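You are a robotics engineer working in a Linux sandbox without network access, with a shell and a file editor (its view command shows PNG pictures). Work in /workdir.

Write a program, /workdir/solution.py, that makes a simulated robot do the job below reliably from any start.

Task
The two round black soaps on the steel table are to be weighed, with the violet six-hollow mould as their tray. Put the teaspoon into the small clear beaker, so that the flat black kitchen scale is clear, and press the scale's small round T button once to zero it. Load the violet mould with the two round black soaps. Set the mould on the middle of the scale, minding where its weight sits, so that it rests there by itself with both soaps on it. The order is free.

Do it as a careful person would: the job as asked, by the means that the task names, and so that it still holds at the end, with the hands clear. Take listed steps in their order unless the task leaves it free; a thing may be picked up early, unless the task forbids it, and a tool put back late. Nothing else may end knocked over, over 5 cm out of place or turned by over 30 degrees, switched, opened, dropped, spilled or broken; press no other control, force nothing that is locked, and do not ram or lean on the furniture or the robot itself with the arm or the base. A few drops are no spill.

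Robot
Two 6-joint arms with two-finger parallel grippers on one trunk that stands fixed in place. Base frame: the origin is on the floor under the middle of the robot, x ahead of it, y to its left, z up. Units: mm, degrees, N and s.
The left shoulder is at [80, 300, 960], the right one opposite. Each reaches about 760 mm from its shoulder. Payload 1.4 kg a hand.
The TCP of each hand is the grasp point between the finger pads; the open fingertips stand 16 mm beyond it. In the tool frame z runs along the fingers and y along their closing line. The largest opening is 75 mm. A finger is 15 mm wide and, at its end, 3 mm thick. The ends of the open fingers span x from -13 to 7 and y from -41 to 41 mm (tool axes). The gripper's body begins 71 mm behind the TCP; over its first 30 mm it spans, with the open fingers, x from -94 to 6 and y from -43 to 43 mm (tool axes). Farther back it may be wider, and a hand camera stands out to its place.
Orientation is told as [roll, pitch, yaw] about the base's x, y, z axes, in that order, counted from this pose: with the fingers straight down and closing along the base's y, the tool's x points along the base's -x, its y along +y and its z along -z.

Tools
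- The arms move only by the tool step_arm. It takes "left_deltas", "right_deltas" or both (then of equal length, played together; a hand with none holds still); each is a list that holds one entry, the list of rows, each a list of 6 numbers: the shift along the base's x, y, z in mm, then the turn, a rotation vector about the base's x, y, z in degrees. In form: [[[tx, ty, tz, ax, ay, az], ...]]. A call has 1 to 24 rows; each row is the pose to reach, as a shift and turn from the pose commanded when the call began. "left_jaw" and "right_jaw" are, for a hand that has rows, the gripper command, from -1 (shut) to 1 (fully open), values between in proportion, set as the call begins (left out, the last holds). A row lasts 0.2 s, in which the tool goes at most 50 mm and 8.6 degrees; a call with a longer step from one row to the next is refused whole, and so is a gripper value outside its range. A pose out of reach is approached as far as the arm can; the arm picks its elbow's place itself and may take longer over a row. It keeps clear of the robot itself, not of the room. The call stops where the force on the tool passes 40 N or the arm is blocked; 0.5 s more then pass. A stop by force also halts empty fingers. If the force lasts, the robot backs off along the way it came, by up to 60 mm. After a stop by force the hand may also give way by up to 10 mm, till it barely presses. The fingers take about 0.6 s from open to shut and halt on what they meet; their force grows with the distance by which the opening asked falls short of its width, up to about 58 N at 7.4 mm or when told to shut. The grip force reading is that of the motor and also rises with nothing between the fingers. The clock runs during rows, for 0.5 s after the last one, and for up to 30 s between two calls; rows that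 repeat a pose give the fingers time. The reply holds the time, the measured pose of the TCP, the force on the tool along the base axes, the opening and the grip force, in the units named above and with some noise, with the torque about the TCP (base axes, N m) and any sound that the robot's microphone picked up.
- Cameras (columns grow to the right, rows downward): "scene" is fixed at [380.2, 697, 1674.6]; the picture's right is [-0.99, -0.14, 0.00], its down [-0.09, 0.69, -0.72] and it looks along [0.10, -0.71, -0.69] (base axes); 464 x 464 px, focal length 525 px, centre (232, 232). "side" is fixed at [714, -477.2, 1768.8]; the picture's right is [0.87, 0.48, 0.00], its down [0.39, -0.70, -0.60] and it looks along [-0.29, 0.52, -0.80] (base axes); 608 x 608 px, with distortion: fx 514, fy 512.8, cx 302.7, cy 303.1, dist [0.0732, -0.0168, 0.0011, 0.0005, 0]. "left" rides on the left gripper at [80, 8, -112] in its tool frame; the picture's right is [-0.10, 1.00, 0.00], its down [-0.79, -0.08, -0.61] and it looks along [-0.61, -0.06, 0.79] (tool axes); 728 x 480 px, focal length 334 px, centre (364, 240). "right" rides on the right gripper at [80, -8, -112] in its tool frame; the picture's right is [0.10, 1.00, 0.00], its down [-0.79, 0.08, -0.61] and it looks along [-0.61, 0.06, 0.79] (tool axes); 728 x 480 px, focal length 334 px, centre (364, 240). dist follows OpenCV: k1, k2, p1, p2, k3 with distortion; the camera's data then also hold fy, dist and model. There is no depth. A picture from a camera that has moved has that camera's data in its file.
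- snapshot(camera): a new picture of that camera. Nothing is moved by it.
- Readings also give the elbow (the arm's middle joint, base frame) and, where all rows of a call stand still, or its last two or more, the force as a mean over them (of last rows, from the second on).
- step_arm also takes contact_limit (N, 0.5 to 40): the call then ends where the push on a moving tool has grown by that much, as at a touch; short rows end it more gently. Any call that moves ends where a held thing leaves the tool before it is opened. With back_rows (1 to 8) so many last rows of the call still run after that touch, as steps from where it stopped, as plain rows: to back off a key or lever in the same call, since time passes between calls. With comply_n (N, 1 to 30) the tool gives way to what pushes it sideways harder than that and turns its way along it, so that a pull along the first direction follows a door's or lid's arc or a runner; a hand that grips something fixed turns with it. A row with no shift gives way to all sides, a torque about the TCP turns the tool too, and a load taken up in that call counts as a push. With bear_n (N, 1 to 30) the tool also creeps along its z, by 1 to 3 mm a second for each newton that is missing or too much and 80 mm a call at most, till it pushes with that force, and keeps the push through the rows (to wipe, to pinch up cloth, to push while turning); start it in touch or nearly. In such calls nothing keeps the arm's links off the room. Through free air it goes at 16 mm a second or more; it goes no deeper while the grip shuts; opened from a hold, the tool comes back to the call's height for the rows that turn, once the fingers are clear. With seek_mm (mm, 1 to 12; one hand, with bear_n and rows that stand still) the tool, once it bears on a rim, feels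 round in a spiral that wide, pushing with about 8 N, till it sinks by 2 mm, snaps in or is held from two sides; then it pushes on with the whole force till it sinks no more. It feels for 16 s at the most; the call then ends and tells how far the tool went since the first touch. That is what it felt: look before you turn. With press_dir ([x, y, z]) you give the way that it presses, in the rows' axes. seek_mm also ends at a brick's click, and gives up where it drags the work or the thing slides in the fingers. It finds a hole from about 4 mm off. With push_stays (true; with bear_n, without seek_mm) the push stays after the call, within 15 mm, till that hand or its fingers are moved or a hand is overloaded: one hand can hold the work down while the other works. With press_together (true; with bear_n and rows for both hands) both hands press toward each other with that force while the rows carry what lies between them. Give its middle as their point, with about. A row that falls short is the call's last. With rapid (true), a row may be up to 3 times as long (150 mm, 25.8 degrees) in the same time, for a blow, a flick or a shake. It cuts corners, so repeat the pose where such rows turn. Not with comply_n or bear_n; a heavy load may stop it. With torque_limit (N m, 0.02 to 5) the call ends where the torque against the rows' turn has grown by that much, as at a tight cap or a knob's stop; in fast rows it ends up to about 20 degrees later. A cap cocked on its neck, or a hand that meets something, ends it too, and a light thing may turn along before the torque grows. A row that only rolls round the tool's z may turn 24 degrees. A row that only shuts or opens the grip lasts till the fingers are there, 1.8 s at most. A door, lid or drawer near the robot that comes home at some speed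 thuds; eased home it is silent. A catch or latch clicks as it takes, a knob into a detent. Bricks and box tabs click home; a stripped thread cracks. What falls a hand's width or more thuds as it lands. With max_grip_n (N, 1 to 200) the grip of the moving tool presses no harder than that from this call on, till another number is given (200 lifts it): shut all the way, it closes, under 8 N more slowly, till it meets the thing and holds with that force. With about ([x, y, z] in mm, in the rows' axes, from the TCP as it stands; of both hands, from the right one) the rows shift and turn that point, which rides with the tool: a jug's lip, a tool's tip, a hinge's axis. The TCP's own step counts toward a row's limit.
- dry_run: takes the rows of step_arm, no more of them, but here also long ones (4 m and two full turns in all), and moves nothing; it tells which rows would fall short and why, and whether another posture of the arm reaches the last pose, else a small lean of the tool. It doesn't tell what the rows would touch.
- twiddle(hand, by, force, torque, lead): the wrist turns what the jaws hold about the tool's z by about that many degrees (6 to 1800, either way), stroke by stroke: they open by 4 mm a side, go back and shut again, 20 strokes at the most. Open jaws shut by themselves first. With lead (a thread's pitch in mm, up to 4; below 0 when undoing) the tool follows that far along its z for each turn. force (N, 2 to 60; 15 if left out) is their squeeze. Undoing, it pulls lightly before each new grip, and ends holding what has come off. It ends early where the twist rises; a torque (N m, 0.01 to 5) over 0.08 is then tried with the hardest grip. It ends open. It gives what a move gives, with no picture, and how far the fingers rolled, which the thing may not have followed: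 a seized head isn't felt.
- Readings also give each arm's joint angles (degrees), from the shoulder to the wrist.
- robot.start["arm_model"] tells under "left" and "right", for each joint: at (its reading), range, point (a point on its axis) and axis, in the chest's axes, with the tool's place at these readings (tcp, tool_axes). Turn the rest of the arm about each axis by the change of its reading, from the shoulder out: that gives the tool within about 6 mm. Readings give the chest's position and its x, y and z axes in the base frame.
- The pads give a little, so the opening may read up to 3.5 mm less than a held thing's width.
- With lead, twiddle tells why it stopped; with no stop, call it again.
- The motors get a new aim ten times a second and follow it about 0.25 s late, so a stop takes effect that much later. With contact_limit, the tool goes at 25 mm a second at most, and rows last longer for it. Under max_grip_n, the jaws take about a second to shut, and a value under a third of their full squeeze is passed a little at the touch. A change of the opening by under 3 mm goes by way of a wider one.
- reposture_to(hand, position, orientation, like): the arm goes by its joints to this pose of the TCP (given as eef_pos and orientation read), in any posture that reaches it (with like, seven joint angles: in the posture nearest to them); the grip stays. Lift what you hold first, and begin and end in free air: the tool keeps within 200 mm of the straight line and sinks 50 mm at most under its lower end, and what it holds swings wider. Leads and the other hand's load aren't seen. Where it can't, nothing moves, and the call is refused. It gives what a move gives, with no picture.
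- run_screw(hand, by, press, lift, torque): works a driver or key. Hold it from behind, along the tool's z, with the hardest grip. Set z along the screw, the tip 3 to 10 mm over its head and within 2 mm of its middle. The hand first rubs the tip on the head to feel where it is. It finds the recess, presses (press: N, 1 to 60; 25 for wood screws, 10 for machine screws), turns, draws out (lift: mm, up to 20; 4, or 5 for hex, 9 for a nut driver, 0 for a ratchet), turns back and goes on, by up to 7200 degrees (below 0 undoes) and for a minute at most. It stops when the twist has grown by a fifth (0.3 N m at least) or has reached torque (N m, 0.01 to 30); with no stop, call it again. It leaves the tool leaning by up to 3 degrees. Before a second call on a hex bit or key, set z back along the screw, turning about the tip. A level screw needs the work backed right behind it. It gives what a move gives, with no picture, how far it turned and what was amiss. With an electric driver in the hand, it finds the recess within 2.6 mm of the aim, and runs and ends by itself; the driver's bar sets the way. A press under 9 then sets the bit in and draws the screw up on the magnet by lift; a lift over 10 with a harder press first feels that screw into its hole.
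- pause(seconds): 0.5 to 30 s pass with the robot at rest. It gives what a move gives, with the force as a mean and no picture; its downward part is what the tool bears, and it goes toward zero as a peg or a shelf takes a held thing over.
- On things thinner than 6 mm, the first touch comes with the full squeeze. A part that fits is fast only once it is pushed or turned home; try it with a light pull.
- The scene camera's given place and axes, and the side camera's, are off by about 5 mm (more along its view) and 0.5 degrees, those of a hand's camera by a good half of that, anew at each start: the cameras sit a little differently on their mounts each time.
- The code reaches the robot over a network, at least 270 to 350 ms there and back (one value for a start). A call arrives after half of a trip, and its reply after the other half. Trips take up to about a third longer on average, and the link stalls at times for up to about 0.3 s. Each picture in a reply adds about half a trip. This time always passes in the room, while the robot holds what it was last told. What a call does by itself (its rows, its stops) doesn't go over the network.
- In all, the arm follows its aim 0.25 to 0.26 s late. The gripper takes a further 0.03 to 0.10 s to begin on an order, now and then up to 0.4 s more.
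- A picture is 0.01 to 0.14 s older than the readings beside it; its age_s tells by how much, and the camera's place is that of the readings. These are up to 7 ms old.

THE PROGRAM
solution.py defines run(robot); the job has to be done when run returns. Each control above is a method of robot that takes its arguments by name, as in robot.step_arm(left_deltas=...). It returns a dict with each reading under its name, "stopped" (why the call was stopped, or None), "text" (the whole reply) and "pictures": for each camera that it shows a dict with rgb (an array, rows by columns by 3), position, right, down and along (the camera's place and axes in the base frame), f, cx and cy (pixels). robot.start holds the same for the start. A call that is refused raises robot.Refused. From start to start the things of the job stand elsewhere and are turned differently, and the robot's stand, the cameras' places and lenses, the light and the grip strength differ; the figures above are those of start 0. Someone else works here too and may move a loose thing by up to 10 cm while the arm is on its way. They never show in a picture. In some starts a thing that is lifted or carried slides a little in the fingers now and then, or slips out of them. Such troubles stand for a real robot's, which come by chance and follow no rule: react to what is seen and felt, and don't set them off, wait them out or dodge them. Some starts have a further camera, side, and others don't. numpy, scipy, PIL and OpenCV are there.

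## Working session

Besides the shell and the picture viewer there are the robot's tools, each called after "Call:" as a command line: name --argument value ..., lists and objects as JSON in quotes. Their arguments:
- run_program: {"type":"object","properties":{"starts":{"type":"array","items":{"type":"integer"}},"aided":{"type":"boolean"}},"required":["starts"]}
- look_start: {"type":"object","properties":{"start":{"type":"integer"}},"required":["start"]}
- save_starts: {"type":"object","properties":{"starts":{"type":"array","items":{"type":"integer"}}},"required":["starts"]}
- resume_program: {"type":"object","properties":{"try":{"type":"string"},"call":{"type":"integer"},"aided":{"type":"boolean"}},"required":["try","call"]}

Start 0 reads:
t: 0.0
left_eef_pos: [306.8, 299.8, 885.2]
left_orientation: [0.3, -0.3, -0.5]
left_force: [-0.1, -0.4, 0.5]
left_ft_torque: [0.01, -0.01, 0.01]
left_gripper_width: 75.0
left_grasp_force: 0.1
left_joint angles: [0.3, 7.9, 0.0, 118.2, 53.7, 90.3, -0.2]
left_elbow: [114.0, 299.5, 1221.5]
right_eef_pos: [306.7, -298.4, 884.5]
right_orientation: [0.4, -0.3, 0.4]
right_force: [-1.3, 0.2, -0.7]
right_ft_torque: [0.01, -0.02, -0.03]
right_gripper_width: 75.0
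right_grasp_force: 0.0
right_joint angles: [0.2, 7.9, 0.0, 118.3, 53.5, 89.6, -0.2]
right_elbow: [116.1, -299.1, 1219.9]
chest position: [-0.1, -0.0, 960.0]
chest axes: [[1.0, 0.0, 0.0], [0.0, 1.0, 0.0], [0.0, 0.0, 1.0]]
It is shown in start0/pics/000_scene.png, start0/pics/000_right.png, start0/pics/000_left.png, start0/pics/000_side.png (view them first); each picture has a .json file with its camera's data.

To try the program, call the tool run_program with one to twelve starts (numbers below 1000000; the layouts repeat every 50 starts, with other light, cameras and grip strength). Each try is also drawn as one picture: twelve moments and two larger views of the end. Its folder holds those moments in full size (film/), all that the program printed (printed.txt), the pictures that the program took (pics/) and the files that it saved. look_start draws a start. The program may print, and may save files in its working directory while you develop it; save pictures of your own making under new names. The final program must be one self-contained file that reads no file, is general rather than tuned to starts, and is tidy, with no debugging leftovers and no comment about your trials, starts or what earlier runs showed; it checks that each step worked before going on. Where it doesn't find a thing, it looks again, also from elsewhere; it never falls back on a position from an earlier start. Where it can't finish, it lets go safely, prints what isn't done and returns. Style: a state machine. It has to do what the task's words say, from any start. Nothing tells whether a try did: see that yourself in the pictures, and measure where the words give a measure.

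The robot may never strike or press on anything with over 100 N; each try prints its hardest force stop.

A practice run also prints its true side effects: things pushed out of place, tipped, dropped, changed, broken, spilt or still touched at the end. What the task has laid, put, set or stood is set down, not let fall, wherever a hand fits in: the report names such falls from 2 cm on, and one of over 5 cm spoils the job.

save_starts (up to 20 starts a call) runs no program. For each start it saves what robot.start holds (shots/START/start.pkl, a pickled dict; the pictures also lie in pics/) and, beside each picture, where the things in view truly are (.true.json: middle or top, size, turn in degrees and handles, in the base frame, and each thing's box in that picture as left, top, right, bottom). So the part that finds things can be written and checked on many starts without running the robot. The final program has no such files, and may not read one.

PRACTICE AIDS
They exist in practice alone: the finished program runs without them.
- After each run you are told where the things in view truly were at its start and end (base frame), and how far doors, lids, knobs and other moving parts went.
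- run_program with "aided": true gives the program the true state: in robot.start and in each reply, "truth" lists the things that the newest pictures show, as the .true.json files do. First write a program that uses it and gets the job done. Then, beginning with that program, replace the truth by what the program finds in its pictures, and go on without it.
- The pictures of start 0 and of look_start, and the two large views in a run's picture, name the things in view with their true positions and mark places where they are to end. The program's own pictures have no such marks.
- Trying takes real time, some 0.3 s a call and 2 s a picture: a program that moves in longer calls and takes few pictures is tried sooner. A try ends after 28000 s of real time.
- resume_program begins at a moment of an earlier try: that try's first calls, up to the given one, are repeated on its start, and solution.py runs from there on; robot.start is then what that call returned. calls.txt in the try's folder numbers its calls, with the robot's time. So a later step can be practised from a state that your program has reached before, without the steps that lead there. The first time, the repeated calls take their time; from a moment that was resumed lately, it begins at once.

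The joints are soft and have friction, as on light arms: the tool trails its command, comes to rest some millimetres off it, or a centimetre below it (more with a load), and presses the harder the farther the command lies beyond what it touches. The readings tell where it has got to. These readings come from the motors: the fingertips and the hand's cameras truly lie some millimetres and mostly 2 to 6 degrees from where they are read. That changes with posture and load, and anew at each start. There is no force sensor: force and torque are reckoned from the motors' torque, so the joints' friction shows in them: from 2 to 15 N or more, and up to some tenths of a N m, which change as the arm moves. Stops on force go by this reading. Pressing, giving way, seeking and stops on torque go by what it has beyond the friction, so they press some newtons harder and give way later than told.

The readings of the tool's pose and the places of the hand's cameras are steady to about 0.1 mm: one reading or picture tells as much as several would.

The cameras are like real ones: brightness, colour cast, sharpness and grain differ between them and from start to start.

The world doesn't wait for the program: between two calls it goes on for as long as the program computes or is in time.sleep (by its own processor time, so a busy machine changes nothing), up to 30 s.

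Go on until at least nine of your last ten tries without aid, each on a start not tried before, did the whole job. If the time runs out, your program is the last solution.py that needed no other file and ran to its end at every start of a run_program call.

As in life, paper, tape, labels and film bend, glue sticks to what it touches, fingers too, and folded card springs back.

```bash
cd /workdir; ls -laR . | head -60; for f in start0/pics/*.json; do echo $f; cat $f; echo; done; nproc; free -g; python3 -c "import cv2, scipy, numpy; print(cv2.__version__, scipy.__version__, numpy.__version__)"; python3 --version
```

```text
.:
total 16
drwxr-xr-x  4 agent agent 4096 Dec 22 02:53 .
drwxr-xr-x 22 root  root  4096 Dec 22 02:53 ..
drwxr-xr-x  2 agent agent 4096 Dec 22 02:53 pics
drwxr-xr-x  3 agent agent 4096 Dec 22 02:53 start0

./pics:
total 8
drwxr-xr-x 2 agent agent 4096 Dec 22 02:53 .
drwxr-xr-x 4 agent agent 4096 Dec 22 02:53 ..

./start0:
total 12
drwxr-xr-x 3 agent agent 4096 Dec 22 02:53 .
drwxr-xr-x 4 agent agent 4096 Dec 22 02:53 ..
drwxr-xr-x 2 agent agent 4096 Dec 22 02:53 pics

./start0/pics:
total 1740
drwxr-xr-x 2 agent agent   4096 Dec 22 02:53 .
drwxr-xr-x 3 agent agent   4096 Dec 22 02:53 ..
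-rw-r--r-- 1 agent agent    196 Jan  1  1970 000_left.json
-rw-r--r-- 1 agent agent 410106 Jan  1  1970 000_left.png
-rw-r--r-- 1 agent agent    193 Jan  1  1970 000_right.json
-rw-r--r-- 1 agent agent 423684 Jan  1  1970 000_right.png
-rw-r--r-- 1 agent agent    197 Jan  1  1970 000_scene.json
-rw-r--r-- 1 agent agent 380058 Jan  1  1970 000_scene.png
-rw-r--r-- 1 agent agent    272 Jan  1  1970 000_side.json
-rw-r--r-- 1 agent agent 532610 Jan  1  1970 000_side.png
start0/pics/000_left.json
{"position": [227.2, 307.4, 996.9], "right": [0.1049, 0.9944, 0.0064], "down": [0.7831, -0.0866, 0.6158], "along": [0.6129, -0.0596, -0.7878], "f": 333.5, "cx": 364.0, "cy": 240.0, "age_s": 0.098}
start0/pics/000_right.json
{"position": [227.0, -308.2, 995.6], "right": [-0.1059, 0.9944, 0.0061], "down": [0.783, 0.0796, 0.6169], "along": [0.613, 0.0702, -0.787], "f": 333.5, "cx": 364.0, "cy": 240.0, "age_s": 0.092}
start0/pics/000_scene.json
{"position": [380.2, 697.0, 1674.6], "right": [-0.9907, -0.1361, 0.0], "down": [-0.0945, 0.6881, -0.7195], "along": [0.0979, -0.7128, -0.6945], "f": 525.2, "cx": 232.0, "cy": 232.0, "age_s": 0.099}
start0/pics/000_side.json
{"position": [714.0, -477.2, 1768.8], "right": [0.8745, 0.485, 0.0], "down": [0.3894, -0.702, -0.5963], "along": [-0.2892, 0.5214, -0.8028], "f": 514.0, "cx": 302.7, "cy": 303.1, "fy": 512.8, "dist": [0.0732, -0.0168, 0.0011, 0.0005, 0], "model": "radial", "age_s": 0.074}
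2
               total        used        free      shared  buff/cache   available
Mem:               3           0           3           0           0           3
Swap:              0           0           0
4.12.0 1.16.1 2.3.5
Python 3.13.15
```

View /workdir/start0/pics/000_scene.png

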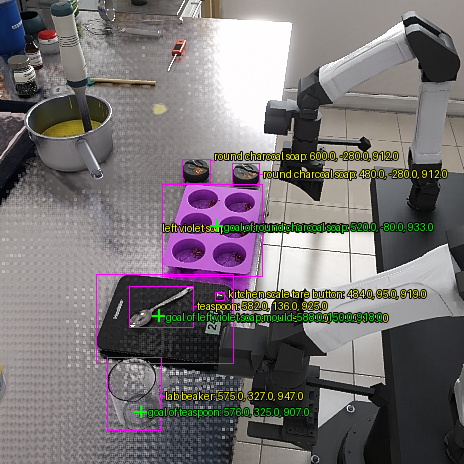

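View /workdir/start0/pics/000_side.png

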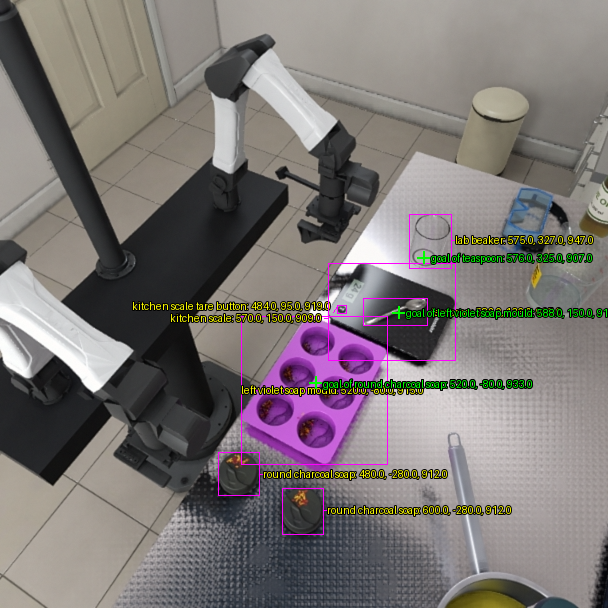

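View /workdir/start0/pics/000_left.png

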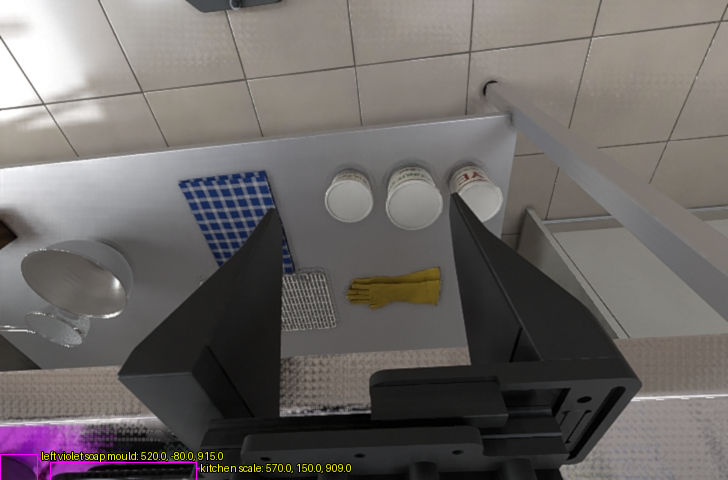

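View /workdir/start0/pics/000_right.png

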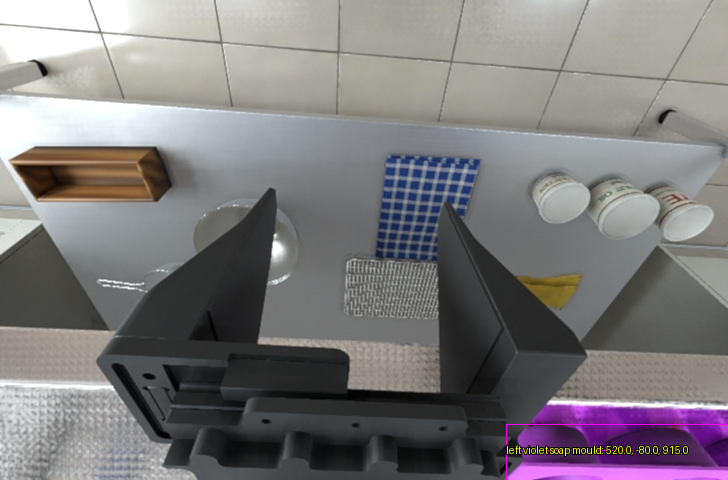

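Call:
save_starts --starts '[0,1,2,3,4,5,6,7,8,9,10,11,12,13,14,15,16,17,18,19]'

```text
shots/0: start.pkl, pics/000_scene.true.json, pics/000_right.true.json, pics/000_left.true.json, pics/000_side.true.json
shots/1: start.pkl, pics/000_scene.true.json, pics/000_right.true.json, pics/000_left.true.json, pics/000_side.true.json
shots/2: start.pkl, pics/000_scene.true.json, pics/000_right.true.json, pics/000_left.true.json, pics/000_side.true.json
shots/3: start.pkl, pics/000_scene.true.json, pics/000_right.true.json, pics/000_left.true.json, pics/000_side.true.json
shots/4: start.pkl, pics/000_scene.true.json, pics/000_right.true.json, pics/000_left.true.json, pics/000_side.true.json
shots/5: start.pkl, pics/000_scene.true.json, pics/000_right.true.json, pics/000_left.true.json, pics/000_side.true.json
shots/6: start.pkl, pics/000_scene.true.json, pics/000_right.true.json, pics/000_left.true.json, pics/000_side.true.json
shots/7: start.pkl, pics/000_scene.true.json, pics/000_right.true.json, pics/000_left.true.json, pics/000_side.true.json
shots/8: start.pkl, pics/000_scene.true.json, pics/000_right.true.json, pics/000_left.true.json, pics/000_side.true.json
shots/9: start.pkl, pics/000_scene.true.json, pics/000_right.true.json, pics/000_left.true.json, pics/000_side.true.json
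shots/10: start.pkl, pics/000_scene.true.json, pics/000_right.true.json, pics/000_left.true.json, pics/000_side.true.json
shots/11: start.pkl, pics/000_scene.true.json, pics/000_right.true.json, pics/000_left.true.json, pics/000_side.true.json
shots/12: start.pkl, pics/000_scene.true.json, pics/000_right.true.json, pics/000_left.true.json, pics/000_side.true.json
shots/13: start.pkl, pics/000_scene.true.json, pics/000_right.true.json, pics/000_left.true.json, pics/000_side.true.json
shots/14: start.pkl, pics/000_scene.true.json, pics/000_right.true.json, pics/000_left.true.json, pics/000_side.true.json
shots/15: start.pkl, pics/000_scene.true.json, pics/000_right.true.json, pics/000_left.true.json, pics/000_side.true.json
start 16: the simulator could not run this start; take another
shots/17: start.pkl, pics/000_scene.true.json, pics/000_right.true.json, pics/000_left.true.json, pics/000_side.true.json
shots/18: start.pkl, pics/000_scene.true.json, pics/000_right.true.json, pics/000_left.true.json, pics/000_side.true.json
shots/19: start.pkl, pics/000_scene.true.json, pics/000_right.true.json, pics/000_left.true.json, pics/000_side.true.json
```

```bash
cd /workdir; ls -R shots/0 shots/1; cat shots/0/pics/000_scene.true.json; echo; cat shots/0/pics/000_side.true.json; echo; python3 -c "
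import pickle
s=pickle.load(open('shots/0/start.pkl','rb'))
for k,v in s.items():
    if k=='pictures':
        for c,p in v.items(): print(c,{a:(b.shape if a=='rgb' else b) for a,b in p.items()})
    else: print(k,':',v)
"
```

```text
shots/0:
pics
start.pkl

shots/0/pics:
000_left.json
000_left.png
000_left.true.json
000_right.json
000_right.png
000_right.true.json
000_scene.json
000_scene.png
000_scene.true.json
000_side.json
000_side.png
000_side.true.json

shots/1:
pics
start.pkl

shots/1/pics:
000_left.json
000_left.png
000_left.true.json
000_right.json
000_right.png
000_right.true.json
000_scene.json
000_scene.png
000_scene.true.json
000_side.json
000_side.png
000_side.true.json
{"time_s": 0.0, "things": [{"name": "teaspoon", "centre": [582.0, 136.0, 925.0], "size": [140.0, 29.0, 14.0], "yaw": 50.0, "tilt": 0, "foot_top_z": [918.0, 932.0], "handles": [[570.0, 121.0, 925.0]], "box": [129, 286, 193, 327]}, {"name": "lab beaker", "centre": [575.0, 327.0, 947.0], "size": [75.0, 71.0, 95.0], "yaw": -67.0, "tilt": 0, "foot_top_z": [900.0, 995.0], "box": [107, 357, 161, 430]}, {"name": "kitchen scale tare button", "centre": [484.0, 95.0, 919.0], "handles": [[484.0, 95.0, 921.0]], "moves": "slides", "axis": [0.0, 0.0, -1.0], "now": -0.0, "shut_open": [0.0, 2.0], "box": [215, 292, 224, 300]}, {"name": "round charcoal soap", "centre": [480.0, -280.0, 912.0], "size": [65.0, 65.0, 24.0], "yaw": -90.0, "tilt": 0, "foot_top_z": [900.0, 924.0], "box": [232, 163, 259, 187]}, {"name": "left violet soap mould", "centre": [520.0, -80.0, 915.0], "size": [172.0, 251.0, 30.0], "yaw": 0.0, "tilt": 0, "foot_top_z": [900.0, 930.0], "box": [162, 184, 262, 276]}, {"name": "round charcoal soap", "centre": [600.0, -280.0, 912.0], "size": [65.0, 65.0, 24.0], "yaw": -90.0, "tilt": 0, "foot_top_z":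 [900.0, 924.0], "box": [182, 159, 210, 183]}, {"name": "kitchen scale pan", "top": [588.0, 150.0, 918.0], "size": [146.0, 140.0], "yaw": -90.0}, {"name": "kitchen scale", "centre": [570.0, 150.0, 909.0], "size": [170.0, 220.0, 18.0], "yaw": -90.0, "tilt": 0, "foot_top_z": [900.0, 918.0], "box": [96, 274, 233, 363]}]}
{"time_s": 0.0, "things": [{"name": "teaspoon", "centre": [582.0, 136.0, 925.0], "size": [140.0, 29.0, 14.0], "yaw": 50.0, "tilt": 0, "foot_top_z": [918.0, 932.0], "handles": [[570.0, 121.0, 925.0]], "box": [363, 298, 427, 325]}, {"name": "lab beaker", "centre": [575.0, 327.0, 947.0], "size": [75.0, 71.0, 95.0], "yaw": -67.0, "tilt": 0, "foot_top_z": [900.0, 995.0], "box": [409, 214, 451, 268]}, {"name": "kitchen scale tare button", "centre": [484.0, 95.0, 919.0], "handles": [[484.0, 95.0, 921.0]], "moves": "slides", "axis": [0.0, 0.0, -1.0], "now": -0.0, "shut_open": [0.0, 2.0], "box": [337, 305, 346, 313]}, {"name": "round charcoal soap", "centre": [480.0, -280.0, 912.0], "size": [65.0, 65.0, 24.0], "yaw": -90.0, "tilt": 0, "foot_top_z": [900.0, 924.0], "box": [218, 452, 259, 495]}, {"name": "left violet soap mould", "centre": [520.0, -80.0, 915.0], "size": [172.0, 251.0, 30.0], "yaw": 0.0, "tilt": 0, "foot_top_z": [900.0, 930.0], "box": [241, 316, 387, 464]}, {"name": "round charcoal soap", "centre": [600.0, -280.0, 912.0], "size": [65.0, 65.0, 24.0], "yaw": -90.0, "tilt": 0, "foot_top_z": [900.0, 924.0], "box": [282, 488, 323, 534]}, {"name": "kitchen scale pan", "top": [588.0, 150.0, 918.0], "size": [146.0, 140.0], "yaw": -90.0}, {"name": "kitchen scale", "centre": [570.0, 150.0, 909.0], "size": [170.0, 220.0, 18.0], "yaw": -90.0, "tilt": 0, "foot_top_z": [900.0, 918.0], "box": [328, 263, 455, 360]}]}
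stopped : None
text : t: 0.0
left_eef_pos: [306.8, 299.8, 885.2]
left_orientation: [0.3, -0.3, -0.5]
left_force: [-0.1, -0.4, 0.5]
left_ft_torque: [0.01, -0.01, 0.01]
left_gripper_width: 75.0
left_grasp_force: 0.1
left_joint angles: [0.3, 7.9, 0.0, 118.2, 53.7, 90.3, -0.2]
left_elbow: [114.0, 299.5, 1221.5]
right_eef_pos: [306.7, -298.4, 884.5]
right_orientation: [0.4, -0.3, 0.4]
right_force: [-1.3, 0.2, -0.7]
right_ft_torque: [0.01, -0.02, -0.03]
right_gripper_width: 75.0
right_grasp_force: 0.0
right_joint angles: [0.2, 7.9, 0.0, 118.3, 53.5, 89.6, -0.2]
right_elbow: [116.1, -299.1, 1219.9]
chest position: [-0.1, -0.0, 960.0]
chest axes: [[1.0, 0.0, 0.0], [0.0, 1.0, 0.0], [0.0, 0.0, 1.0]]
t : 0.0
left_eef_pos : [306.8, 299.8, 885.2]
left_orientation : [0.3, -0.3, -0.5]
left_force : [-0.1, -0.4, 0.5]
left_ft_torque : [0.01, -0.01, 0.01]
left_gripper_width : 75.0
left_grasp_force : 0.1
left_joint angles : [0.3, 7.9, 0.0, 118.2, 53.7, 90.3, -0.2]
left_elbow : [114.0, 299.5, 1221.5]
right_eef_pos : [306.7, -298.4, 884.5]
right_orientation : [0.4, -0.3, 0.4]
right_force : [-1.3, 0.2, -0.7]
right_ft_torque : [0.01, -0.02, -0.03]
right_gripper_width : 75.0
right_grasp_force : 0.0
right_joint angles : [0.2, 7.9, 0.0, 118.3, 53.5, 89.6, -0.2]
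right_elbow : [116.1, -299.1, 1219.9]
chest position : [-0.1, -0.0, 960.0]
chest axes : [[1.0, 0.0, 0.0], [0.0, 1.0, 0.0], [0.0, 0.0, 1.0]]
scene {'position': array([ 380.2,  697. , 1674.6]), 'right': array([-0.9907, -0.1361,  0.    ]), 'down': array([-0.0945,  0.6881, -0.7195]), 'along': array([ 0.0979, -0.7128, -0.6945]), 'f': 525.2, 'cx': 232.0, 'cy': 232.0, 'age_s': 0.099, 'rgb': (464, 464, 3)}
right {'position': array([ 227. , -308.2,  995.6]), 'right': array([-0.1059,  0.9944,  0.0061]), 'down': array([0.783 , 0.0796, 0.6169]), 'along': array([ 0.613 ,  0.0702, -0.787 ]), 'f': 333.5, 'cx': 364.0, 'cy': 240.0, 'age_s': 0.092, 'rgb': (480, 728, 3)}
left {'position': array([227.2, 307.4, 996.9]), 'right': array([0.1049, 0.9944, 0.0064]), 'down': array([ 0.7831, -0.0866,  0.6158]), 'along': array([ 0.6129, -0.0596, -0.7878]), 'f': 333.5, 'cx': 364.0, 'cy': 240.0, 'age_s': 0.098, 'rgb': (480, 728, 3)}
side {'position': array([ 714. , -477.2, 1768.8]), 'right': array([0.8745, 0.485 , 0.    ]), 'down': array([ 0.3894, -0.702 , -0.5963]), 'along': array([-0.2892,  0.5214, -0.8028]), 'f': 514.0, 'cx': 302.7, 'cy': 303.1, 'fy': 512.8, 'dist': array([ 0.0732, -0.0168,  0.0011,  0.0005,  0.    ]), 'model': 'radial', 'age_s': 0.074, 'rgb': (608, 608, 3)}
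arm_model : {'left': {'at': [0.29, 7.87, 0.0, 118.19, 53.65, 90.3, -0.21], 'range': [[-148.0, 173.0], [-88.0, 118.0], [0.0, 0.0], [2.0, 175.0], [-88.0, 88.0], [2.0, 178.0], [-118.0, 118.0]], 'point': [[60.0, 300.0, -40.9], [80.0, 299.9, 0.0], [80.0, 299.9, 0.0], [116.1, 299.7, 261.5], [349.5, 298.5, 165.8], [389.4, 298.3, 92.0], [350.1, 298.7, 56.5]], 'axis': [[0.0, 0.0, -1.0], [0.0051, 1.0, 0.0], [0.0, 0.0, 0.0], [0.0051, 1.0, 0.0], [0.0051, 1.0, 0.0], [1.0, -0.0051, 0.0052], [-0.0052, -0.0052, 1.0]], 'slides': [False, False, False, False, False, False, False], 'tcp': [306.8, 299.8, -74.7], 'tool_axes': [[-1.0, 0.0087, -0.0051], [0.0086, 1.0, 0.0053], [0.0052, 0.0052, -1.0]]}, 'right': {'at': [0.17, 7.93, 0.0, 118.31, 53.48, 89.62, -0.24], 'range': [[-148.0, 173.0], [-88.0, 118.0], [0.0, 0.0], [2.0, 175.0], [-88.0, 88.0], [2.0, 178.0], [-118.0, 118.0]], 'point': [[60.0, -300.0, -40.9], [80.0, -299.9, 0.0], [80.0, -299.9, 0.0], [116.4, -299.8, 261.5], [349.5, -299.1, 165.0], [389.4, -299.0, 91.2], [350.0, -298.9, 55.7]], 'axis': [[0.0, 0.0, 1.0], [-0.003, 1.0, 0.0], [0.0, 0.0, 0.0], [-0.003, 1.0, 0.0], [-0.003, 1.0, 0.0], [-1.0, -0.003, -0.005], [0.005, 0.0067, -1.0]], 'slides': [False, False, False, False, False, False, False], 'tcp': [306.7, -298.3, -75.5], 'tool_axes': [[-1.0, -0.0072, -0.005], [-0.0073, 1.0, 0.0067], [0.005, 0.0067, -1.0]]}}
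```

Call:
save_starts --starts '[20,21,22,23,24,25,26,27,28,29,30,31,32,33,34,35,36,37,38,39]'

```text
shots/20: start.pkl, pics/000_scene.true.json, pics/000_right.true.json, pics/000_left.true.json, pics/000_side.true.json
shots/21: start.pkl, pics/000_scene.true.json, pics/000_right.true.json, pics/000_left.true.json, pics/000_side.true.json
shots/22: start.pkl, pics/000_scene.true.json, pics/000_right.true.json, pics/000_left.true.json, pics/000_side.true.json
shots/23: start.pkl, pics/000_scene.true.json, pics/000_right.true.json, pics/000_left.true.json, pics/000_side.true.json
shots/24: start.pkl, pics/000_scene.true.json, pics/000_right.true.json, pics/000_left.true.json, pics/000_side.true.json
shots/25: start.pkl, pics/000_scene.true.json, pics/000_right.true.json, pics/000_left.true.json, pics/000_side.true.json
shots/26: start.pkl, pics/000_scene.true.json, pics/000_right.true.json, pics/000_left.true.json, pics/000_side.true.json
shots/27: start.pkl, pics/000_scene.true.json, pics/000_right.true.json, pics/000_left.true.json, pics/000_side.true.json
shots/28: start.pkl, pics/000_scene.true.json, pics/000_right.true.json, pics/000_left.true.json, pics/000_side.true.json
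shots/29: start.pkl, pics/000_scene.true.json, pics/000_right.true.json, pics/000_left.true.json, pics/000_side.true.json
shots/30: start.pkl, pics/000_scene.true.json, pics/000_right.true.json, pics/000_left.true.json, pics/000_side.true.json
shots/31: start.pkl, pics/000_scene.true.json, pics/000_right.true.json, pics/000_left.true.json, pics/000_side.true.json
shots/32: start.pkl, pics/000_scene.true.json, pics/000_right.true.json, pics/000_left.true.json, pics/000_side.true.json
shots/33: start.pkl, pics/000_scene.true.json, pics/000_right.true.json, pics/000_left.true.json, pics/000_side.true.json
shots/34: start.pkl, pics/000_scene.true.json, pics/000_right.true.json, pics/000_left.true.json, pics/000_side.true.json
shots/35: start.pkl, pics/000_scene.true.json, pics/000_right.true.json, pics/000_left.true.json, pics/000_side.true.json
shots/36: start.pkl, pics/000_scene.true.json, pics/000_right.true.json, pics/000_left.true.json, pics/000_side.true.json
shots/37: start.pkl, pics/000_scene.true.json, pics/000_right.true.json, pics/000_left.true.json, pics/000_side.true.json
shots/38: start.pkl, pics/000_scene.true.json, pics/000_right.true.json, pics/000_left.true.json, pics/000_side.true.json
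shots/39: start.pkl, pics/000_scene.true.json, pics/000_right.true.json, pics/000_left.true.json, pics/000_side.true.json
```

```bash
cd /workdir; mkdir -p dev; cat > dev/summ.py <<'E'
import pickle, json, glob, os
import numpy as np
ids=sorted(int(os.path.basename(d)) for d in glob.glob('shots/*'))
for i in ids:
    s=pickle.load(open(f'shots/{i}/start.pkl','rb'))
    th={}
    for c in s['pictures']:
        for t in json.load(open(f'shots/{i}/pics/000_{c}.true.json'))['things']:
            th[(t['name'],tuple(t.get('centre',t.get('top'))))]=t
    print(i, {c:(p['rgb'].shape[:2],np.round(p['position']).astype(int).tolist(),round(p['f']),'D' if 'dist' in p else '') for c,p in s['pictures'].items() if c in('scene','side')}, s['left_eef_pos'], s['chest position'])
    print('    '+' | '.join(f"{k[0][-10:]} {[int(x) for x in k[1]]} y{t.get('yaw')}"+(f" {[int(x) for x in t['size']]}" if 'size' in t and i<8 else '') for k,t in sorted(th.items())))
E
python3 dev/summ.py
```

```text
0 {'scene': ((464, 464), [380, 697, 1675], 525, ''), 'side': ((608, 608), [714, -477, 1769], 514, 'D')} [306.8, 299.8, 885.2] [-0.1, -0.0, 960.0]
    chen scale [570, 150, 909] y-90.0 [170, 220, 18] |  scale pan [588, 150, 918] y-90.0 [146, 140] | are button [484, 95, 919] yNone | lab beaker [575, 327, 947] y-67.0 [75, 71, 95] | soap mould [520, -80, 915] y0.0 [172, 251, 30] | rcoal soap [480, -280, 912] y-90.0 [65, 65, 24] | rcoal soap [600, -280, 912] y-90.0 [65, 65, 24] | teaspoon [582, 136, 925] y50.0 [140, 29, 14]
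1 {'scene': ((464, 464), [416, 763, 1729], 472, ''), 'side': ((608, 608), [739, -526, 1729], 481, 'D')} [304.2, 302.3, 885.5] [0.0, 0.1, 960.0]
    chen scale [570, 150, 909] y-90.0 [170, 220, 18] |  scale pan [588, 150, 918] y-90.0 [146, 140] | are button [484, 95, 919] yNone | lab beaker [455, 442, 947] y13.0 [75, 71, 95] | soap mould [520, -80, 915] y0.0 [172, 251, 30] | rcoal soap [480, -280, 912] y-90.0 [65, 65, 24] | rcoal soap [600, -280, 912] y-90.0 [65, 65, 24] | teaspoon [622, 109, 925] y-156.0 [140, 29, 14]
2 {'scene': ((464, 464), [705, 659, 1686], 426, ''), 'side': ((608, 608), [696, -631, 1690], 488, 'D')} [302.8, 301.8, 891.2] [-0.1, -0.2, 960.1]
    chen scale [570, 100, 909] y-90.0 [170, 220, 18] |  scale pan [588, 100, 918] y-90.0 [146, 140] | are button [484, 45, 919] yNone | lab beaker [452, 356, 947] y-168.0 [75, 71, 95] | soap mould [520, -130, 915] y0.0 [172, 251, 30] | rcoal soap [480, -330, 912] y-90.0 [65, 65, 24] | rcoal soap [600, -330, 912] y-90.0 [65, 65, 24] | teaspoon [622, 128, 925] y119.0 [140, 29, 14]
3 {'scene': ((464, 464), [597, -567, 1818], 387, ''), 'side': ((608, 608), [1185, -125, 1588], 560, 'D')} [305.6, 302.7, 884.8] [0.1, 0.0, 959.9]
    chen scale [570, 50, 909] y-90.0 [170, 220, 18] |  scale pan [588, 50, 918] y-90.0 [146, 140] | are button [484, -5, 919] yNone | lab beaker [467, 223, 947] y-140.0 [75, 71, 95] | soap mould [520, -180, 915] y0.0 [172, 251, 30] | rcoal soap [480, -380, 912] y-90.0 [65, 65, 24] | rcoal soap [600, -380, 912] y-90.0 [65, 65, 24] | teaspoon [556, 98, 925] y-174.0 [140, 29, 14]
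4 {'scene': ((464, 464), [256, 627, 1697], 504, ''), 'side': ((608, 608), [891, -516, 1683], 525, 'D')} [306.6, 299.9, 886.0] [-0.1, 0.0, 959.9]
    chen scale [570, 100, 909] y-90.0 [170, 220, 18] |  scale pan [588, 100, 918] y-90.0 [146, 140] | are button [484, 45, 919] yNone | lab beaker [515, 307, 947] y-51.0 [75, 71, 95] | soap mould [520, -130, 915] y0.0 [172, 251, 30] | rcoal soap [480, -330, 912] y-90.0 [65, 65, 24] | rcoal soap [600, -330, 912] y-90.0 [65, 65, 24] | teaspoon [612, 74, 925] y12.0 [140, 29, 14]
5 {'scene': ((464, 464), [403, 878, 1563], 539, ''), 'side': ((608, 608), [977, 671, 1563], 528, 'D')} [302.6, 300.0, 885.3] [-0.0, -0.1, 959.9]
    chen scale [570, 150, 909] y-90.0 [170, 220, 18] |  scale pan [588, 150, 918] y-90.0 [146, 140] | are button [484, 95, 919] yNone | lab beaker [473, 423, 947] y-124.0 [75, 71, 95] | soap mould [520, -80, 915] y0.0 [172, 251, 30] | rcoal soap [480, -280, 912] y-90.0 [65, 65, 24] | rcoal soap [600, -280, 912] y-90.0 [65, 65, 24] | teaspoon [553, 180, 925] y-28.0 [140, 29, 14]
6 {'scene': ((464, 464), [381, -529, 1808], 425, ''), 'side': ((608, 608), [562, 668, 1628], 666, 'D')} [305.8, 301.5, 885.3] [0.0, 0.0, 960.0]
    chen scale [570, 100, 909] y-90.0 [170, 220, 18] |  scale pan [588, 100, 918] y-90.0 [146, 140] | are button [484, 45, 919] yNone | lab beaker [480, 271, 947] y31.0 [75, 71, 95] | soap mould [520, -130, 915] y0.0 [172, 251, 30] | rcoal soap [480, -330, 912] y-90.0 [65, 65, 24] | rcoal soap [600, -330, 912] y-90.0 [65, 65, 24] | teaspoon [616, 64, 925] y154.0 [140, 29, 14]
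7 {'scene': ((464, 464), [74, -594, 1642], 430, ''), 'side': ((608, 608), [583, 736, 1642], 644, 'D')} [303.9, 301.8, 884.5] [0.1, -0.1, 959.8]
    chen scale [570, 100, 909] y-90.0 [170, 220, 18] |  scale pan [588, 100, 918] y-90.0 [146, 140] | are button [484, 45, 919] yNone | lab beaker [523, 353, 947] y65.0 [75, 71, 95] | soap mould [520, -130, 915] y0.0 [172, 251, 30] | rcoal soap [480, -330, 912] y-90.0 [65, 65, 24] | rcoal soap [600, -330, 912] y-90.0 [65, 65, 24] | teaspoon [639, 108, 925] y-54.0 [140, 29, 14]
8 {'scene': ((464, 464), [279, -665, 1731], 426, ''), 'side': ((608, 608), [1116, 71, 1731], 454, 'D')} [306.7, 298.5, 885.1] [-0.1, 0.0, 960.0]
    chen scale [570, 50, 909] y-90.0 |  scale pan [588, 50, 918] y-90.0 | are button [484, -5, 919] yNone | lab beaker [575, 334, 947] y-14.0 | soap mould [520, -180, 915] y0.0 | rcoal soap [480, -380, 912] y-90.0 | rcoal soap [600, -380, 912] y-90.0 | teaspoon [598, 2, 925] y-9.0
9 {'scene': ((464, 464), [1063, 441, 1541], 425, ''), 'side': ((608, 608), [567, 778, 1541], 671, 'D')} [304.1, 300.5, 886.0] [-0.0, -0.1, 960.0]
    chen scale [520, 100, 909] y-90.0 |  scale pan [538, 100, 918] y-90.0 | are button [434, 45, 919] yNone | lab beaker [584, 333, 947] y-51.0 | soap mould [470, -130, 915] y0.0 | rcoal soap [430, -330, 912] y-90.0 | rcoal soap [550, -330, 912] y-90.0 | sh goggles [716, 491, 919] y-87.0 | teaspoon [502, 131, 925] y-158.0
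10 {'scene': ((464, 464), [1171, -314, 1615], 427, ''), 'side': ((608, 608), [828, 698, 1615], 617, 'D')} [399.8, 297.4, 886.6] [-0.0, -0.1, 960.0]
    chen scale [620, 100, 909] y-90.0 |  scale pan [638, 100, 918] y-90.0 | are button [534, 45, 919] yNone | lab beaker [612, 354, 947] y35.0 | soap mould [570, -130, 915] y0.0 | rcoal soap [530, -330, 912] y-90.0 | rcoal soap [650, -330, 912] y-90.0 | sh goggles [816, 491, 919] y-87.0 | teaspoon [596, 73, 925] y-169.0
11 {'scene': ((464, 464), [742, 684, 1552], 547, ''), 'side': ((608, 608), [1184, -1, 1552], 538, 'D')} [306.3, 297.8, 884.4] [0.1, 0.1, 960.0]
    chen scale [570, 150, 909] y-90.0 |  scale pan [588, 150, 918] y-90.0 | are button [484, 95, 919] yNone | lab beaker [555, 291, 947] y-10.0 | soap mould [520, -80, 915] y0.0 | rcoal soap [480, -280, 912] y-90.0 | rcoal soap [600, -280, 912] y-90.0 | teaspoon [600, 121, 925] y-3.0
12 {'scene': ((464, 464), [625, 612, 1800], 473, ''), 'side': ((608, 608), [498, -569, 1800], 485, 'D')} [307.3, 302.4, 885.5] [-0.0, -0.1, 959.9]
    chen scale [570, 100, 909] y-90.0 |  scale pan [588, 100, 918] y-90.0 | are button [484, 45, 919] yNone | lab beaker [553, 381, 947] y151.0 | soap mould [520, -130, 915] y0.0 | rcoal soap [480, -330, 912] y-90.0 | rcoal soap [600, -330, 912] y-90.0 | teaspoon [517, 135, 925] y-96.0
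13 {'scene': ((464, 464), [216, 532, 1839], 483, ''), 'side': ((608, 608), [1144, 399, 2086], 723, 'D')} [306.2, 302.6, 884.8] [-0.1, 0.0, 960.0]
    chen scale [570, 150, 909] y-90.0 |  scale pan [588, 150, 918] y-90.0 | are button [484, 95, 919] yNone | lab beaker [510, 389, 947] y78.0 | soap mould [520, -80, 915] y0.0 | rcoal soap [480, -280, 912] y-90.0 | rcoal soap [600, -280, 912] y-90.0 | teaspoon [531, 167, 925] y-133.0
14 {'scene': ((464, 464), [943, -296, 1757], 414, ''), 'side': ((608, 608), [582, 624, 1722], 612, 'D')} [307.7, 302.7, 884.6] [0.1, -0.0, 960.0]
    chen scale [570, 150, 909] y-90.0 |  scale pan [588, 150, 918] y-90.0 | are button [484, 95, 919] yNone | lab beaker [652, 312, 947] y-73.0 | soap mould [520, -80, 915] y0.0 | rcoal soap [480, -280, 912] y-90.0 | rcoal soap [600, -280, 912] y-90.0 | teaspoon [524, 178, 925] y-55.0
15 {'scene': ((464, 464), [930, -186, 1826], 418, ''), 'side': ((608, 608), [194, -688, 1616], 546, 'D')} [305.4, 302.3, 884.6] [0.0, 0.0, 960.1]
    chen scale [570, 100, 909] y-90.0 |  scale pan [588, 100, 918] y-90.0 | are button [484, 45, 919] yNone | lab beaker [595, 296, 947] y-57.0 | soap mould [520, -130, 915] y0.0 | rcoal soap [480, -330, 912] y-90.0 | rcoal soap [600, -330, 912] y-90.0 | teaspoon [508, 83, 925] y-56.0
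17 {'scene': ((464, 464), [186, -708, 1583], 450, ''), 'side': ((608, 608), [1140, 302, 1543], 524, 'D')} [307.4, 300.1, 885.1] [0.1, -0.0, 960.1]
    chen scale [570, 100, 909] y-90.0 |  scale pan [588, 100, 918] y-90.0 | are button [484, 45, 919] yNone | lab beaker [525, 290, 947] y-82.0 | soap mould [520, -130, 915] y0.0 | rcoal soap [480, -330, 912] y-90.0 | rcoal soap [600, -330, 912] y-90.0 | teaspoon [559, 127, 925] y-87.0
18 {'scene': ((464, 464), [1011, -191, 1777], 422, ''), 'side': ((608, 608), [107, -528, 1777], 569, 'D')} [305.5, 297.8, 884.9] [-0.1, -0.1, 960.0]
    chen scale [570, 50, 909] y-90.0 |  scale pan [588, 50, 918] y-90.0 | are button [484, -5, 919] yNone | lab beaker [602, 222, 947] y-34.0 | soap mould [520, -180, 915] y0.0 | rcoal soap [480, -380, 912] y-90.0 | rcoal soap [600, -380, 912] y-90.0 | teaspoon [509, 38, 925] y84.0
19 {'scene': ((464, 464), [1000, -396, 1709], 437, ''), 'side': ((608, 608), [650, 714, 1709], 599, 'D')} [307.2, 300.0, 884.8] [0.0, 0.1, 960.0]
    chen scale [570, 100, 909] y-90.0 |  scale pan [588, 100, 918] y-90.0 | are button [484, 45, 919] yNone | lab beaker [497, 397, 947] y-146.0 | soap mould [520, -130, 915] y0.0 | rcoal soap [480, -330, 912] y-90.0 | rcoal soap [600, -330, 912] y-90.0 | teaspoon [609, 124, 925] y-158.0
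20 {'scene': ((464, 464), [630, 686, 1636], 519, ''), 'side': ((608, 608), [800, -623, 1636], 525, 'D')} [306.5, 302.5, 884.9] [0.2, 0.0, 959.9]
    chen scale [570, 100, 909] y-90.0 |  scale pan [588, 100, 918] y-90.0 | are button [484, 45, 919] yNone | lab beaker [578, 315, 947] y-8.0 | soap mould [520, -130, 915] y0.0 | rcoal soap [480, -330, 912] y-90.0 | rcoal soap [600, -330, 912] y-90.0 | teaspoon [573, 127, 925] y-15.0
21 {'scene': ((464, 464), [1196, -264, 1533], 462, ''), 'side': ((608, 608), [539, -792, 1593], 537, 'D')} [303.4, 298.5, 890.6] [-0.0, 0.1, 960.0]
    chen scale [570, 50, 909] y-90.0 |  scale pan [588, 50, 918] y-90.0 | are button [484, -5, 919] yNone | lab beaker [556, 196, 947] y-71.0 | soap mould [520, -180, 915] y0.0 | rcoal soap [480, -380, 912] y-90.0 | rcoal soap [600, -380, 912] y-90.0 | teaspoon [592, 71, 925] y4.0
22 {'scene': ((464, 464), [597, 724, 1633], 536, ''), 'side': ((608, 608), [1022, -370, 1633], 576, 'D')} [308.8, 300.5, 884.8] [-0.0, -0.1, 960.0]
    chen scale [570, 150, 909] y-90.0 |  scale pan [588, 150, 918] y-90.0 | are button [484, 95, 919] yNone | lab beaker [536, 343, 947] y94.0 | soap mould [520, -80, 915] y0.0 | rcoal soap [480, -280, 912] y-90.0 | rcoal soap [600, -280, 912] y-90.0 | teaspoon [514, 190, 925] y-22.0
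23 {'scene': ((464, 464), [954, 484, 1712], 479, ''), 'side': ((608, 608), [903, -354, 1783], 541, 'D')} [397.6, 299.8, 884.6] [-0.0, -0.1, 959.8]
    chen scale [620, 150, 909] y-90.0 |  scale pan [638, 150, 918] y-90.0 | are button [534, 95, 919] yNone | lab beaker [688, 333, 947] y43.0 | soap mould [570, -80, 915] y0.0 | rcoal soap [530, -280, 912] y-90.0 | rcoal soap [650, -280, 912] y-90.0 | teaspoon [673, 145, 925] y-138.0
24 {'scene': ((464, 464), [895, -422, 1756], 422, ''), 'side': ((608, 608), [194, 587, 1756], 595, 'D')} [305.8, 300.3, 884.9] [0.2, -0.0, 960.0]
    chen scale [570, 100, 909] y-90.0 |  scale pan [588, 100, 918] y-90.0 | are button [484, 45, 919] yNone | lab beaker [604, 351, 947] y-91.0 | soap mould [520, -130, 915] y0.0 | rcoal soap [480, -330, 912] y-90.0 | rcoal soap [600, -330, 912] y-90.0 | teaspoon [522, 119, 925] y-48.0
25 {'scene': ((464, 464), [962, -284, 1774], 423, ''), 'side': ((608, 608), [164, -519, 1775], 522, 'D')} [308.7, 299.9, 885.5] [-0.2, -0.1, 960.1]
    chen scale [570, 100, 909] y-90.0 |  scale pan [588, 100, 918] y-90.0 | are button [484, 45, 919] yNone | lab beaker [612, 311, 947] y-159.0 | soap mould [520, -130, 915] y0.0 | rcoal soap [480, -330, 912] y-90.0 | rcoal soap [600, -330, 912] y-90.0 | teaspoon [580, 84, 925] y60.0
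26 {'scene': ((464, 464), [1051, 78, 1788], 407, ''), 'side': ((608, 608), [927, -626, 1634], 545, 'D')} [398.0, 299.7, 886.4] [-0.0, -0.0, 960.0]
    chen scale [620, 50, 909] y-90.0 |  scale pan [638, 50, 918] y-90.0 | are button [534, -5, 919] yNone | lab beaker [676, 227, 947] y130.0 | soap mould [570, -180, 915] y0.0 | rcoal soap [530, -380, 912] y-90.0 | rcoal soap [650, -380, 912] y-90.0 | sh goggles [816, 441, 919] y-87.0 | teaspoon [673, 32, 925] y46.0
27 {'scene': ((464, 464), [220, -710, 1588], 476, ''), 'side': ((608, 608), [969, -197, 1785], 573, 'D')} [306.5, 301.6, 884.4] [0.1, 0.0, 960.0]
    chen scale [570, 100, 909] y-90.0 |  scale pan [588, 100, 918] y-90.0 | are button [484, 45, 919] yNone | lab beaker [510, 270, 947] y71.0 | soap mould [520, -130, 915] y0.0 | rcoal soap [480, -330, 912] y-90.0 | rcoal soap [600, -330, 912] y-90.0 | teaspoon [626, 117, 925] y119.0
28 {'scene': ((464, 464), [1136, 41, 1623], 379, ''), 'side': ((608, 608), [657, 678, 1623], 624, 'D')} [306.3, 300.2, 885.4] [0.1, -0.0, 960.1]
    chen scale [520, 100, 909] y-90.0 |  scale pan [538, 100, 918] y-90.0 | are button [434, 45, 919] yNone | lab beaker [608, 314, 947] y141.0 | soap mould [470, -130, 915] y0.0 | rcoal soap [430, -330, 912] y-90.0 | rcoal soap [550, -330, 912] y-90.0 | sh goggles [716, 491, 919] y-87.0 | teaspoon [576, 123, 925] y165.0
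29 {'scene': ((464, 464), [1104, 174, 1617], 394, ''), 'side': ((608, 608), [331, -707, 1706], 527, 'D')} [305.7, 299.9, 884.4] [0.0, 0.1, 960.0]
    chen scale [520, 50, 909] y-90.0 |  scale pan [538, 50, 918] y-90.0 | are button [434, -5, 919] yNone | lab beaker [488, 279, 947] y45.0 | soap mould [470, -180, 915] y0.0 | rcoal soap [430, -380, 912] y-90.0 | rcoal soap [550, -380, 912] y-90.0 | sh goggles [716, 441, 919] y-87.0 | teaspoon [495, 49, 925] y53.0
30 {'scene': ((464, 464), [1084, -440, 1657], 453, ''), 'side': ((608, 608), [1086, 349, 1657], 475, 'D')} [305.6, 300.3, 885.5] [-0.0, 0.1, 959.9]
    chen scale [620, 50, 909] y-90.0 |  scale pan [638, 50, 918] y-90.0 | are button [534, -5, 919] yNone | lab beaker [528, 277, 947] y66.0 | soap mould [570, -180, 915] y0.0 | rcoal soap [530, -380, 912] y-90.0 | rcoal soap [650, -380, 912] y-90.0 | teaspoon [565, 44, 925] y90.0
31 {'scene': ((464, 464), [1065, -391, 1588], 448, ''), 'side': ((608, 608), [912, 698, 1588], 553, 'D')} [305.1, 302.3, 884.5] [0.0, -0.0, 960.0]
    chen scale [570, 150, 909] y-90.0 |  scale pan [588, 150, 918] y-90.0 | are button [484, 95, 919] yNone | lab beaker [514, 419, 947] y-70.0 | soap mould [520, -80, 915] y0.0 | rcoal soap [480, -280, 912] y-90.0 | rcoal soap [600, -280, 912] y-90.0 | teaspoon [589, 189, 925] y-159.0
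32 {'scene': ((464, 464), [866, 1062, 1750], 637, ''), 'side': ((608, 608), [1265, 87, 1569], 474, 'D')} [397.0, 299.5, 885.7] [-0.2, -0.1, 959.8]
    chen scale [620, 150, 909] y-90.0 |  scale pan [638, 150, 918] y-90.0 | are button [534, 95, 919] yNone | lab beaker [646, 381, 947] y-68.0 | soap mould [570, -80, 915] y0.0 | rcoal soap [530, -280, 912] y-90.0 | rcoal soap [650, -280, 912] y-90.0 | teaspoon [585, 182, 925] y-155.0
33 {'scene': ((464, 464), [320, 503, 1826], 473, ''), 'side': ((608, 608), [1024, -29, 1826], 498, 'D')} [397.7, 300.6, 884.9] [0.1, -0.1, 960.0]
    chen scale [620, 100, 909] y-90.0 |  scale pan [638, 100, 918] y-90.0 | are button [534, 45, 919] yNone | lab beaker [534, 327, 947] y-7.0 | soap mould [570, -130, 915] y0.0 | rcoal soap [530, -330, 912] y-90.0 | rcoal soap [650, -330, 912] y-90.0 | sh goggles [816, 491, 919] y-87.0 | teaspoon [627, 84, 925] y142.0
34 {'scene': ((464, 464), [1014, -407, 1648], 450, ''), 'side': ((608, 608), [575, 665, 1648], 632, 'D')} [302.6, 301.5, 890.2] [0.0, -0.1, 959.9]
    chen scale [570, 100, 909] y-90.0 |  scale pan [588, 100, 918] y-90.0 | are button [484, 45, 919] yNone | lab beaker [465, 277, 947] y145.0 | soap mould [520, -130, 915] y0.0 | rcoal soap [480, -330, 912] y-90.0 | rcoal soap [600, -330, 912] y-90.0 | teaspoon [561, 101, 925] y-101.0
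35 {'scene': ((464, 464), [1063, 208, 1672], 405, ''), 'side': ((608, 608), [475, 560, 1830], 607, 'D')} [298.8, 243.8, 884.8] [0.0, -0.1, 960.0]
    chen scale [520, 150, 909] y-90.0 |  scale pan [538, 150, 918] y-90.0 | are button [434, 95, 919] yNone | lab beaker [428, 364, 947] y16.0 | soap mould [470, -80, 915] y0.0 | rcoal soap [430, -280, 912] y-90.0 | rcoal soap [550, -280, 912] y-90.0 | teaspoon [528, 124, 925] y0.0
36 {'scene': ((464, 464), [875, -340, 1787], 431, ''), 'side': ((608, 608), [1215, 129, 2051], 734, 'D')} [302.2, 300.0, 890.7] [-0.0, 0.0, 960.0]
    chen scale [520, 100, 909] y-90.0 |  scale pan [538, 100, 918] y-90.0 | are button [434, 45, 919] yNone | lab beaker [437, 344, 947] y-27.0 | soap mould [470, -130, 915] y0.0 | rcoal soap [430, -330, 912] y-90.0 | rcoal soap [550, -330, 912] y-90.0 | sh goggles [716, 491, 919] y-87.0 | teaspoon [557, 144, 925] y158.0
37 {'scene': ((464, 464), [896, -628, 1555], 449, ''), 'side': ((608, 608), [571, 710, 1555], 699, 'D')} [306.3, 302.0, 885.3] [0.1, 0.2, 960.0]
    chen scale [570, 100, 909] y-90.0 |  scale pan [588, 100, 918] y-90.0 | are button [484, 45, 919] yNone | lab beaker [632, 272, 947] y-88.0 | soap mould [520, -130, 915] y0.0 | rcoal soap [480, -330, 912] y-90.0 | rcoal soap [600, -330, 912] y-90.0 | teaspoon [611, 130, 925] y168.0
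38 {'scene': ((464, 464), [764, 606, 1639], 443, ''), 'side': ((608, 608), [973, -288, 1755], 568, 'D')} [306.8, 299.9, 885.3] [0.0, 0.0, 960.0]
    chen scale [570, 100, 909] y-90.0 |  scale pan [588, 100, 918] y-90.0 | are button [484, 45, 919] yNone | lab beaker [491, 286, 947] y164.0 | soap mould [520, -130, 915] y0.0 | rcoal soap [480, -330, 912] y-90.0 | rcoal soap [600, -330, 912] y-90.0 | teaspoon [552, 87, 925] y-113.0
39 {'scene': ((464, 464), [1165, -342, 1536], 452, ''), 'side': ((608, 608), [517, 812, 1544], 696, 'D')} [303.4, 299.9, 885.4] [0.0, 0.0, 960.0]
    chen scale [570, 100, 909] y-90.0 |  scale pan [588, 100, 918] y-90.0 | are button [484, 45, 919] yNone | lab beaker [521, 355, 947] y-33.0 | soap mould [520, -130, 915] y0.0 | rcoal soap [480, -330, 912] y-90.0 | rcoal soap [600, -330, 912] y-90.0 | teaspoon [608, 86, 925] y-21.0
```

Call:
save_starts --starts '[40,41,42,43,44,45,46,47,48,49]'

```text
shots/40: start.pkl, pics/000_scene.true.json, pics/000_right.true.json, pics/000_left.true.json, pics/000_side.true.json
shots/41: start.pkl, pics/000_scene.true.json, pics/000_right.true.json, pics/000_left.true.json, pics/000_side.true.json
shots/42: start.pkl, pics/000_scene.true.json, pics/000_right.true.json, pics/000_left.true.json, pics/000_side.true.json
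shots/43: start.pkl, pics/000_scene.true.json, pics/000_right.true.json, pics/000_left.true.json, pics/000_side.true.json
shots/44: start.pkl, pics/000_scene.true.json, pics/000_right.true.json, pics/000_left.true.json, pics/000_side.true.json
shots/45: start.pkl, pics/000_scene.true.json, pics/000_right.true.json, pics/000_left.true.json, pics/000_side.true.json
shots/46: start.pkl, pics/000_scene.true.json, pics/000_right.true.json, pics/000_left.true.json, pics/000_side.true.json
shots/47: start.pkl, pics/000_scene.true.json, pics/000_right.true.json, pics/000_left.true.json, pics/000_side.true.json
shots/48: start.pkl, pics/000_scene.true.json, pics/000_right.true.json, pics/000_left.true.json, pics/000_side.true.json
shots/49: start.pkl, pics/000_scene.true.json, pics/000_right.true.json, pics/000_left.true.json, pics/000_side.true.json
```

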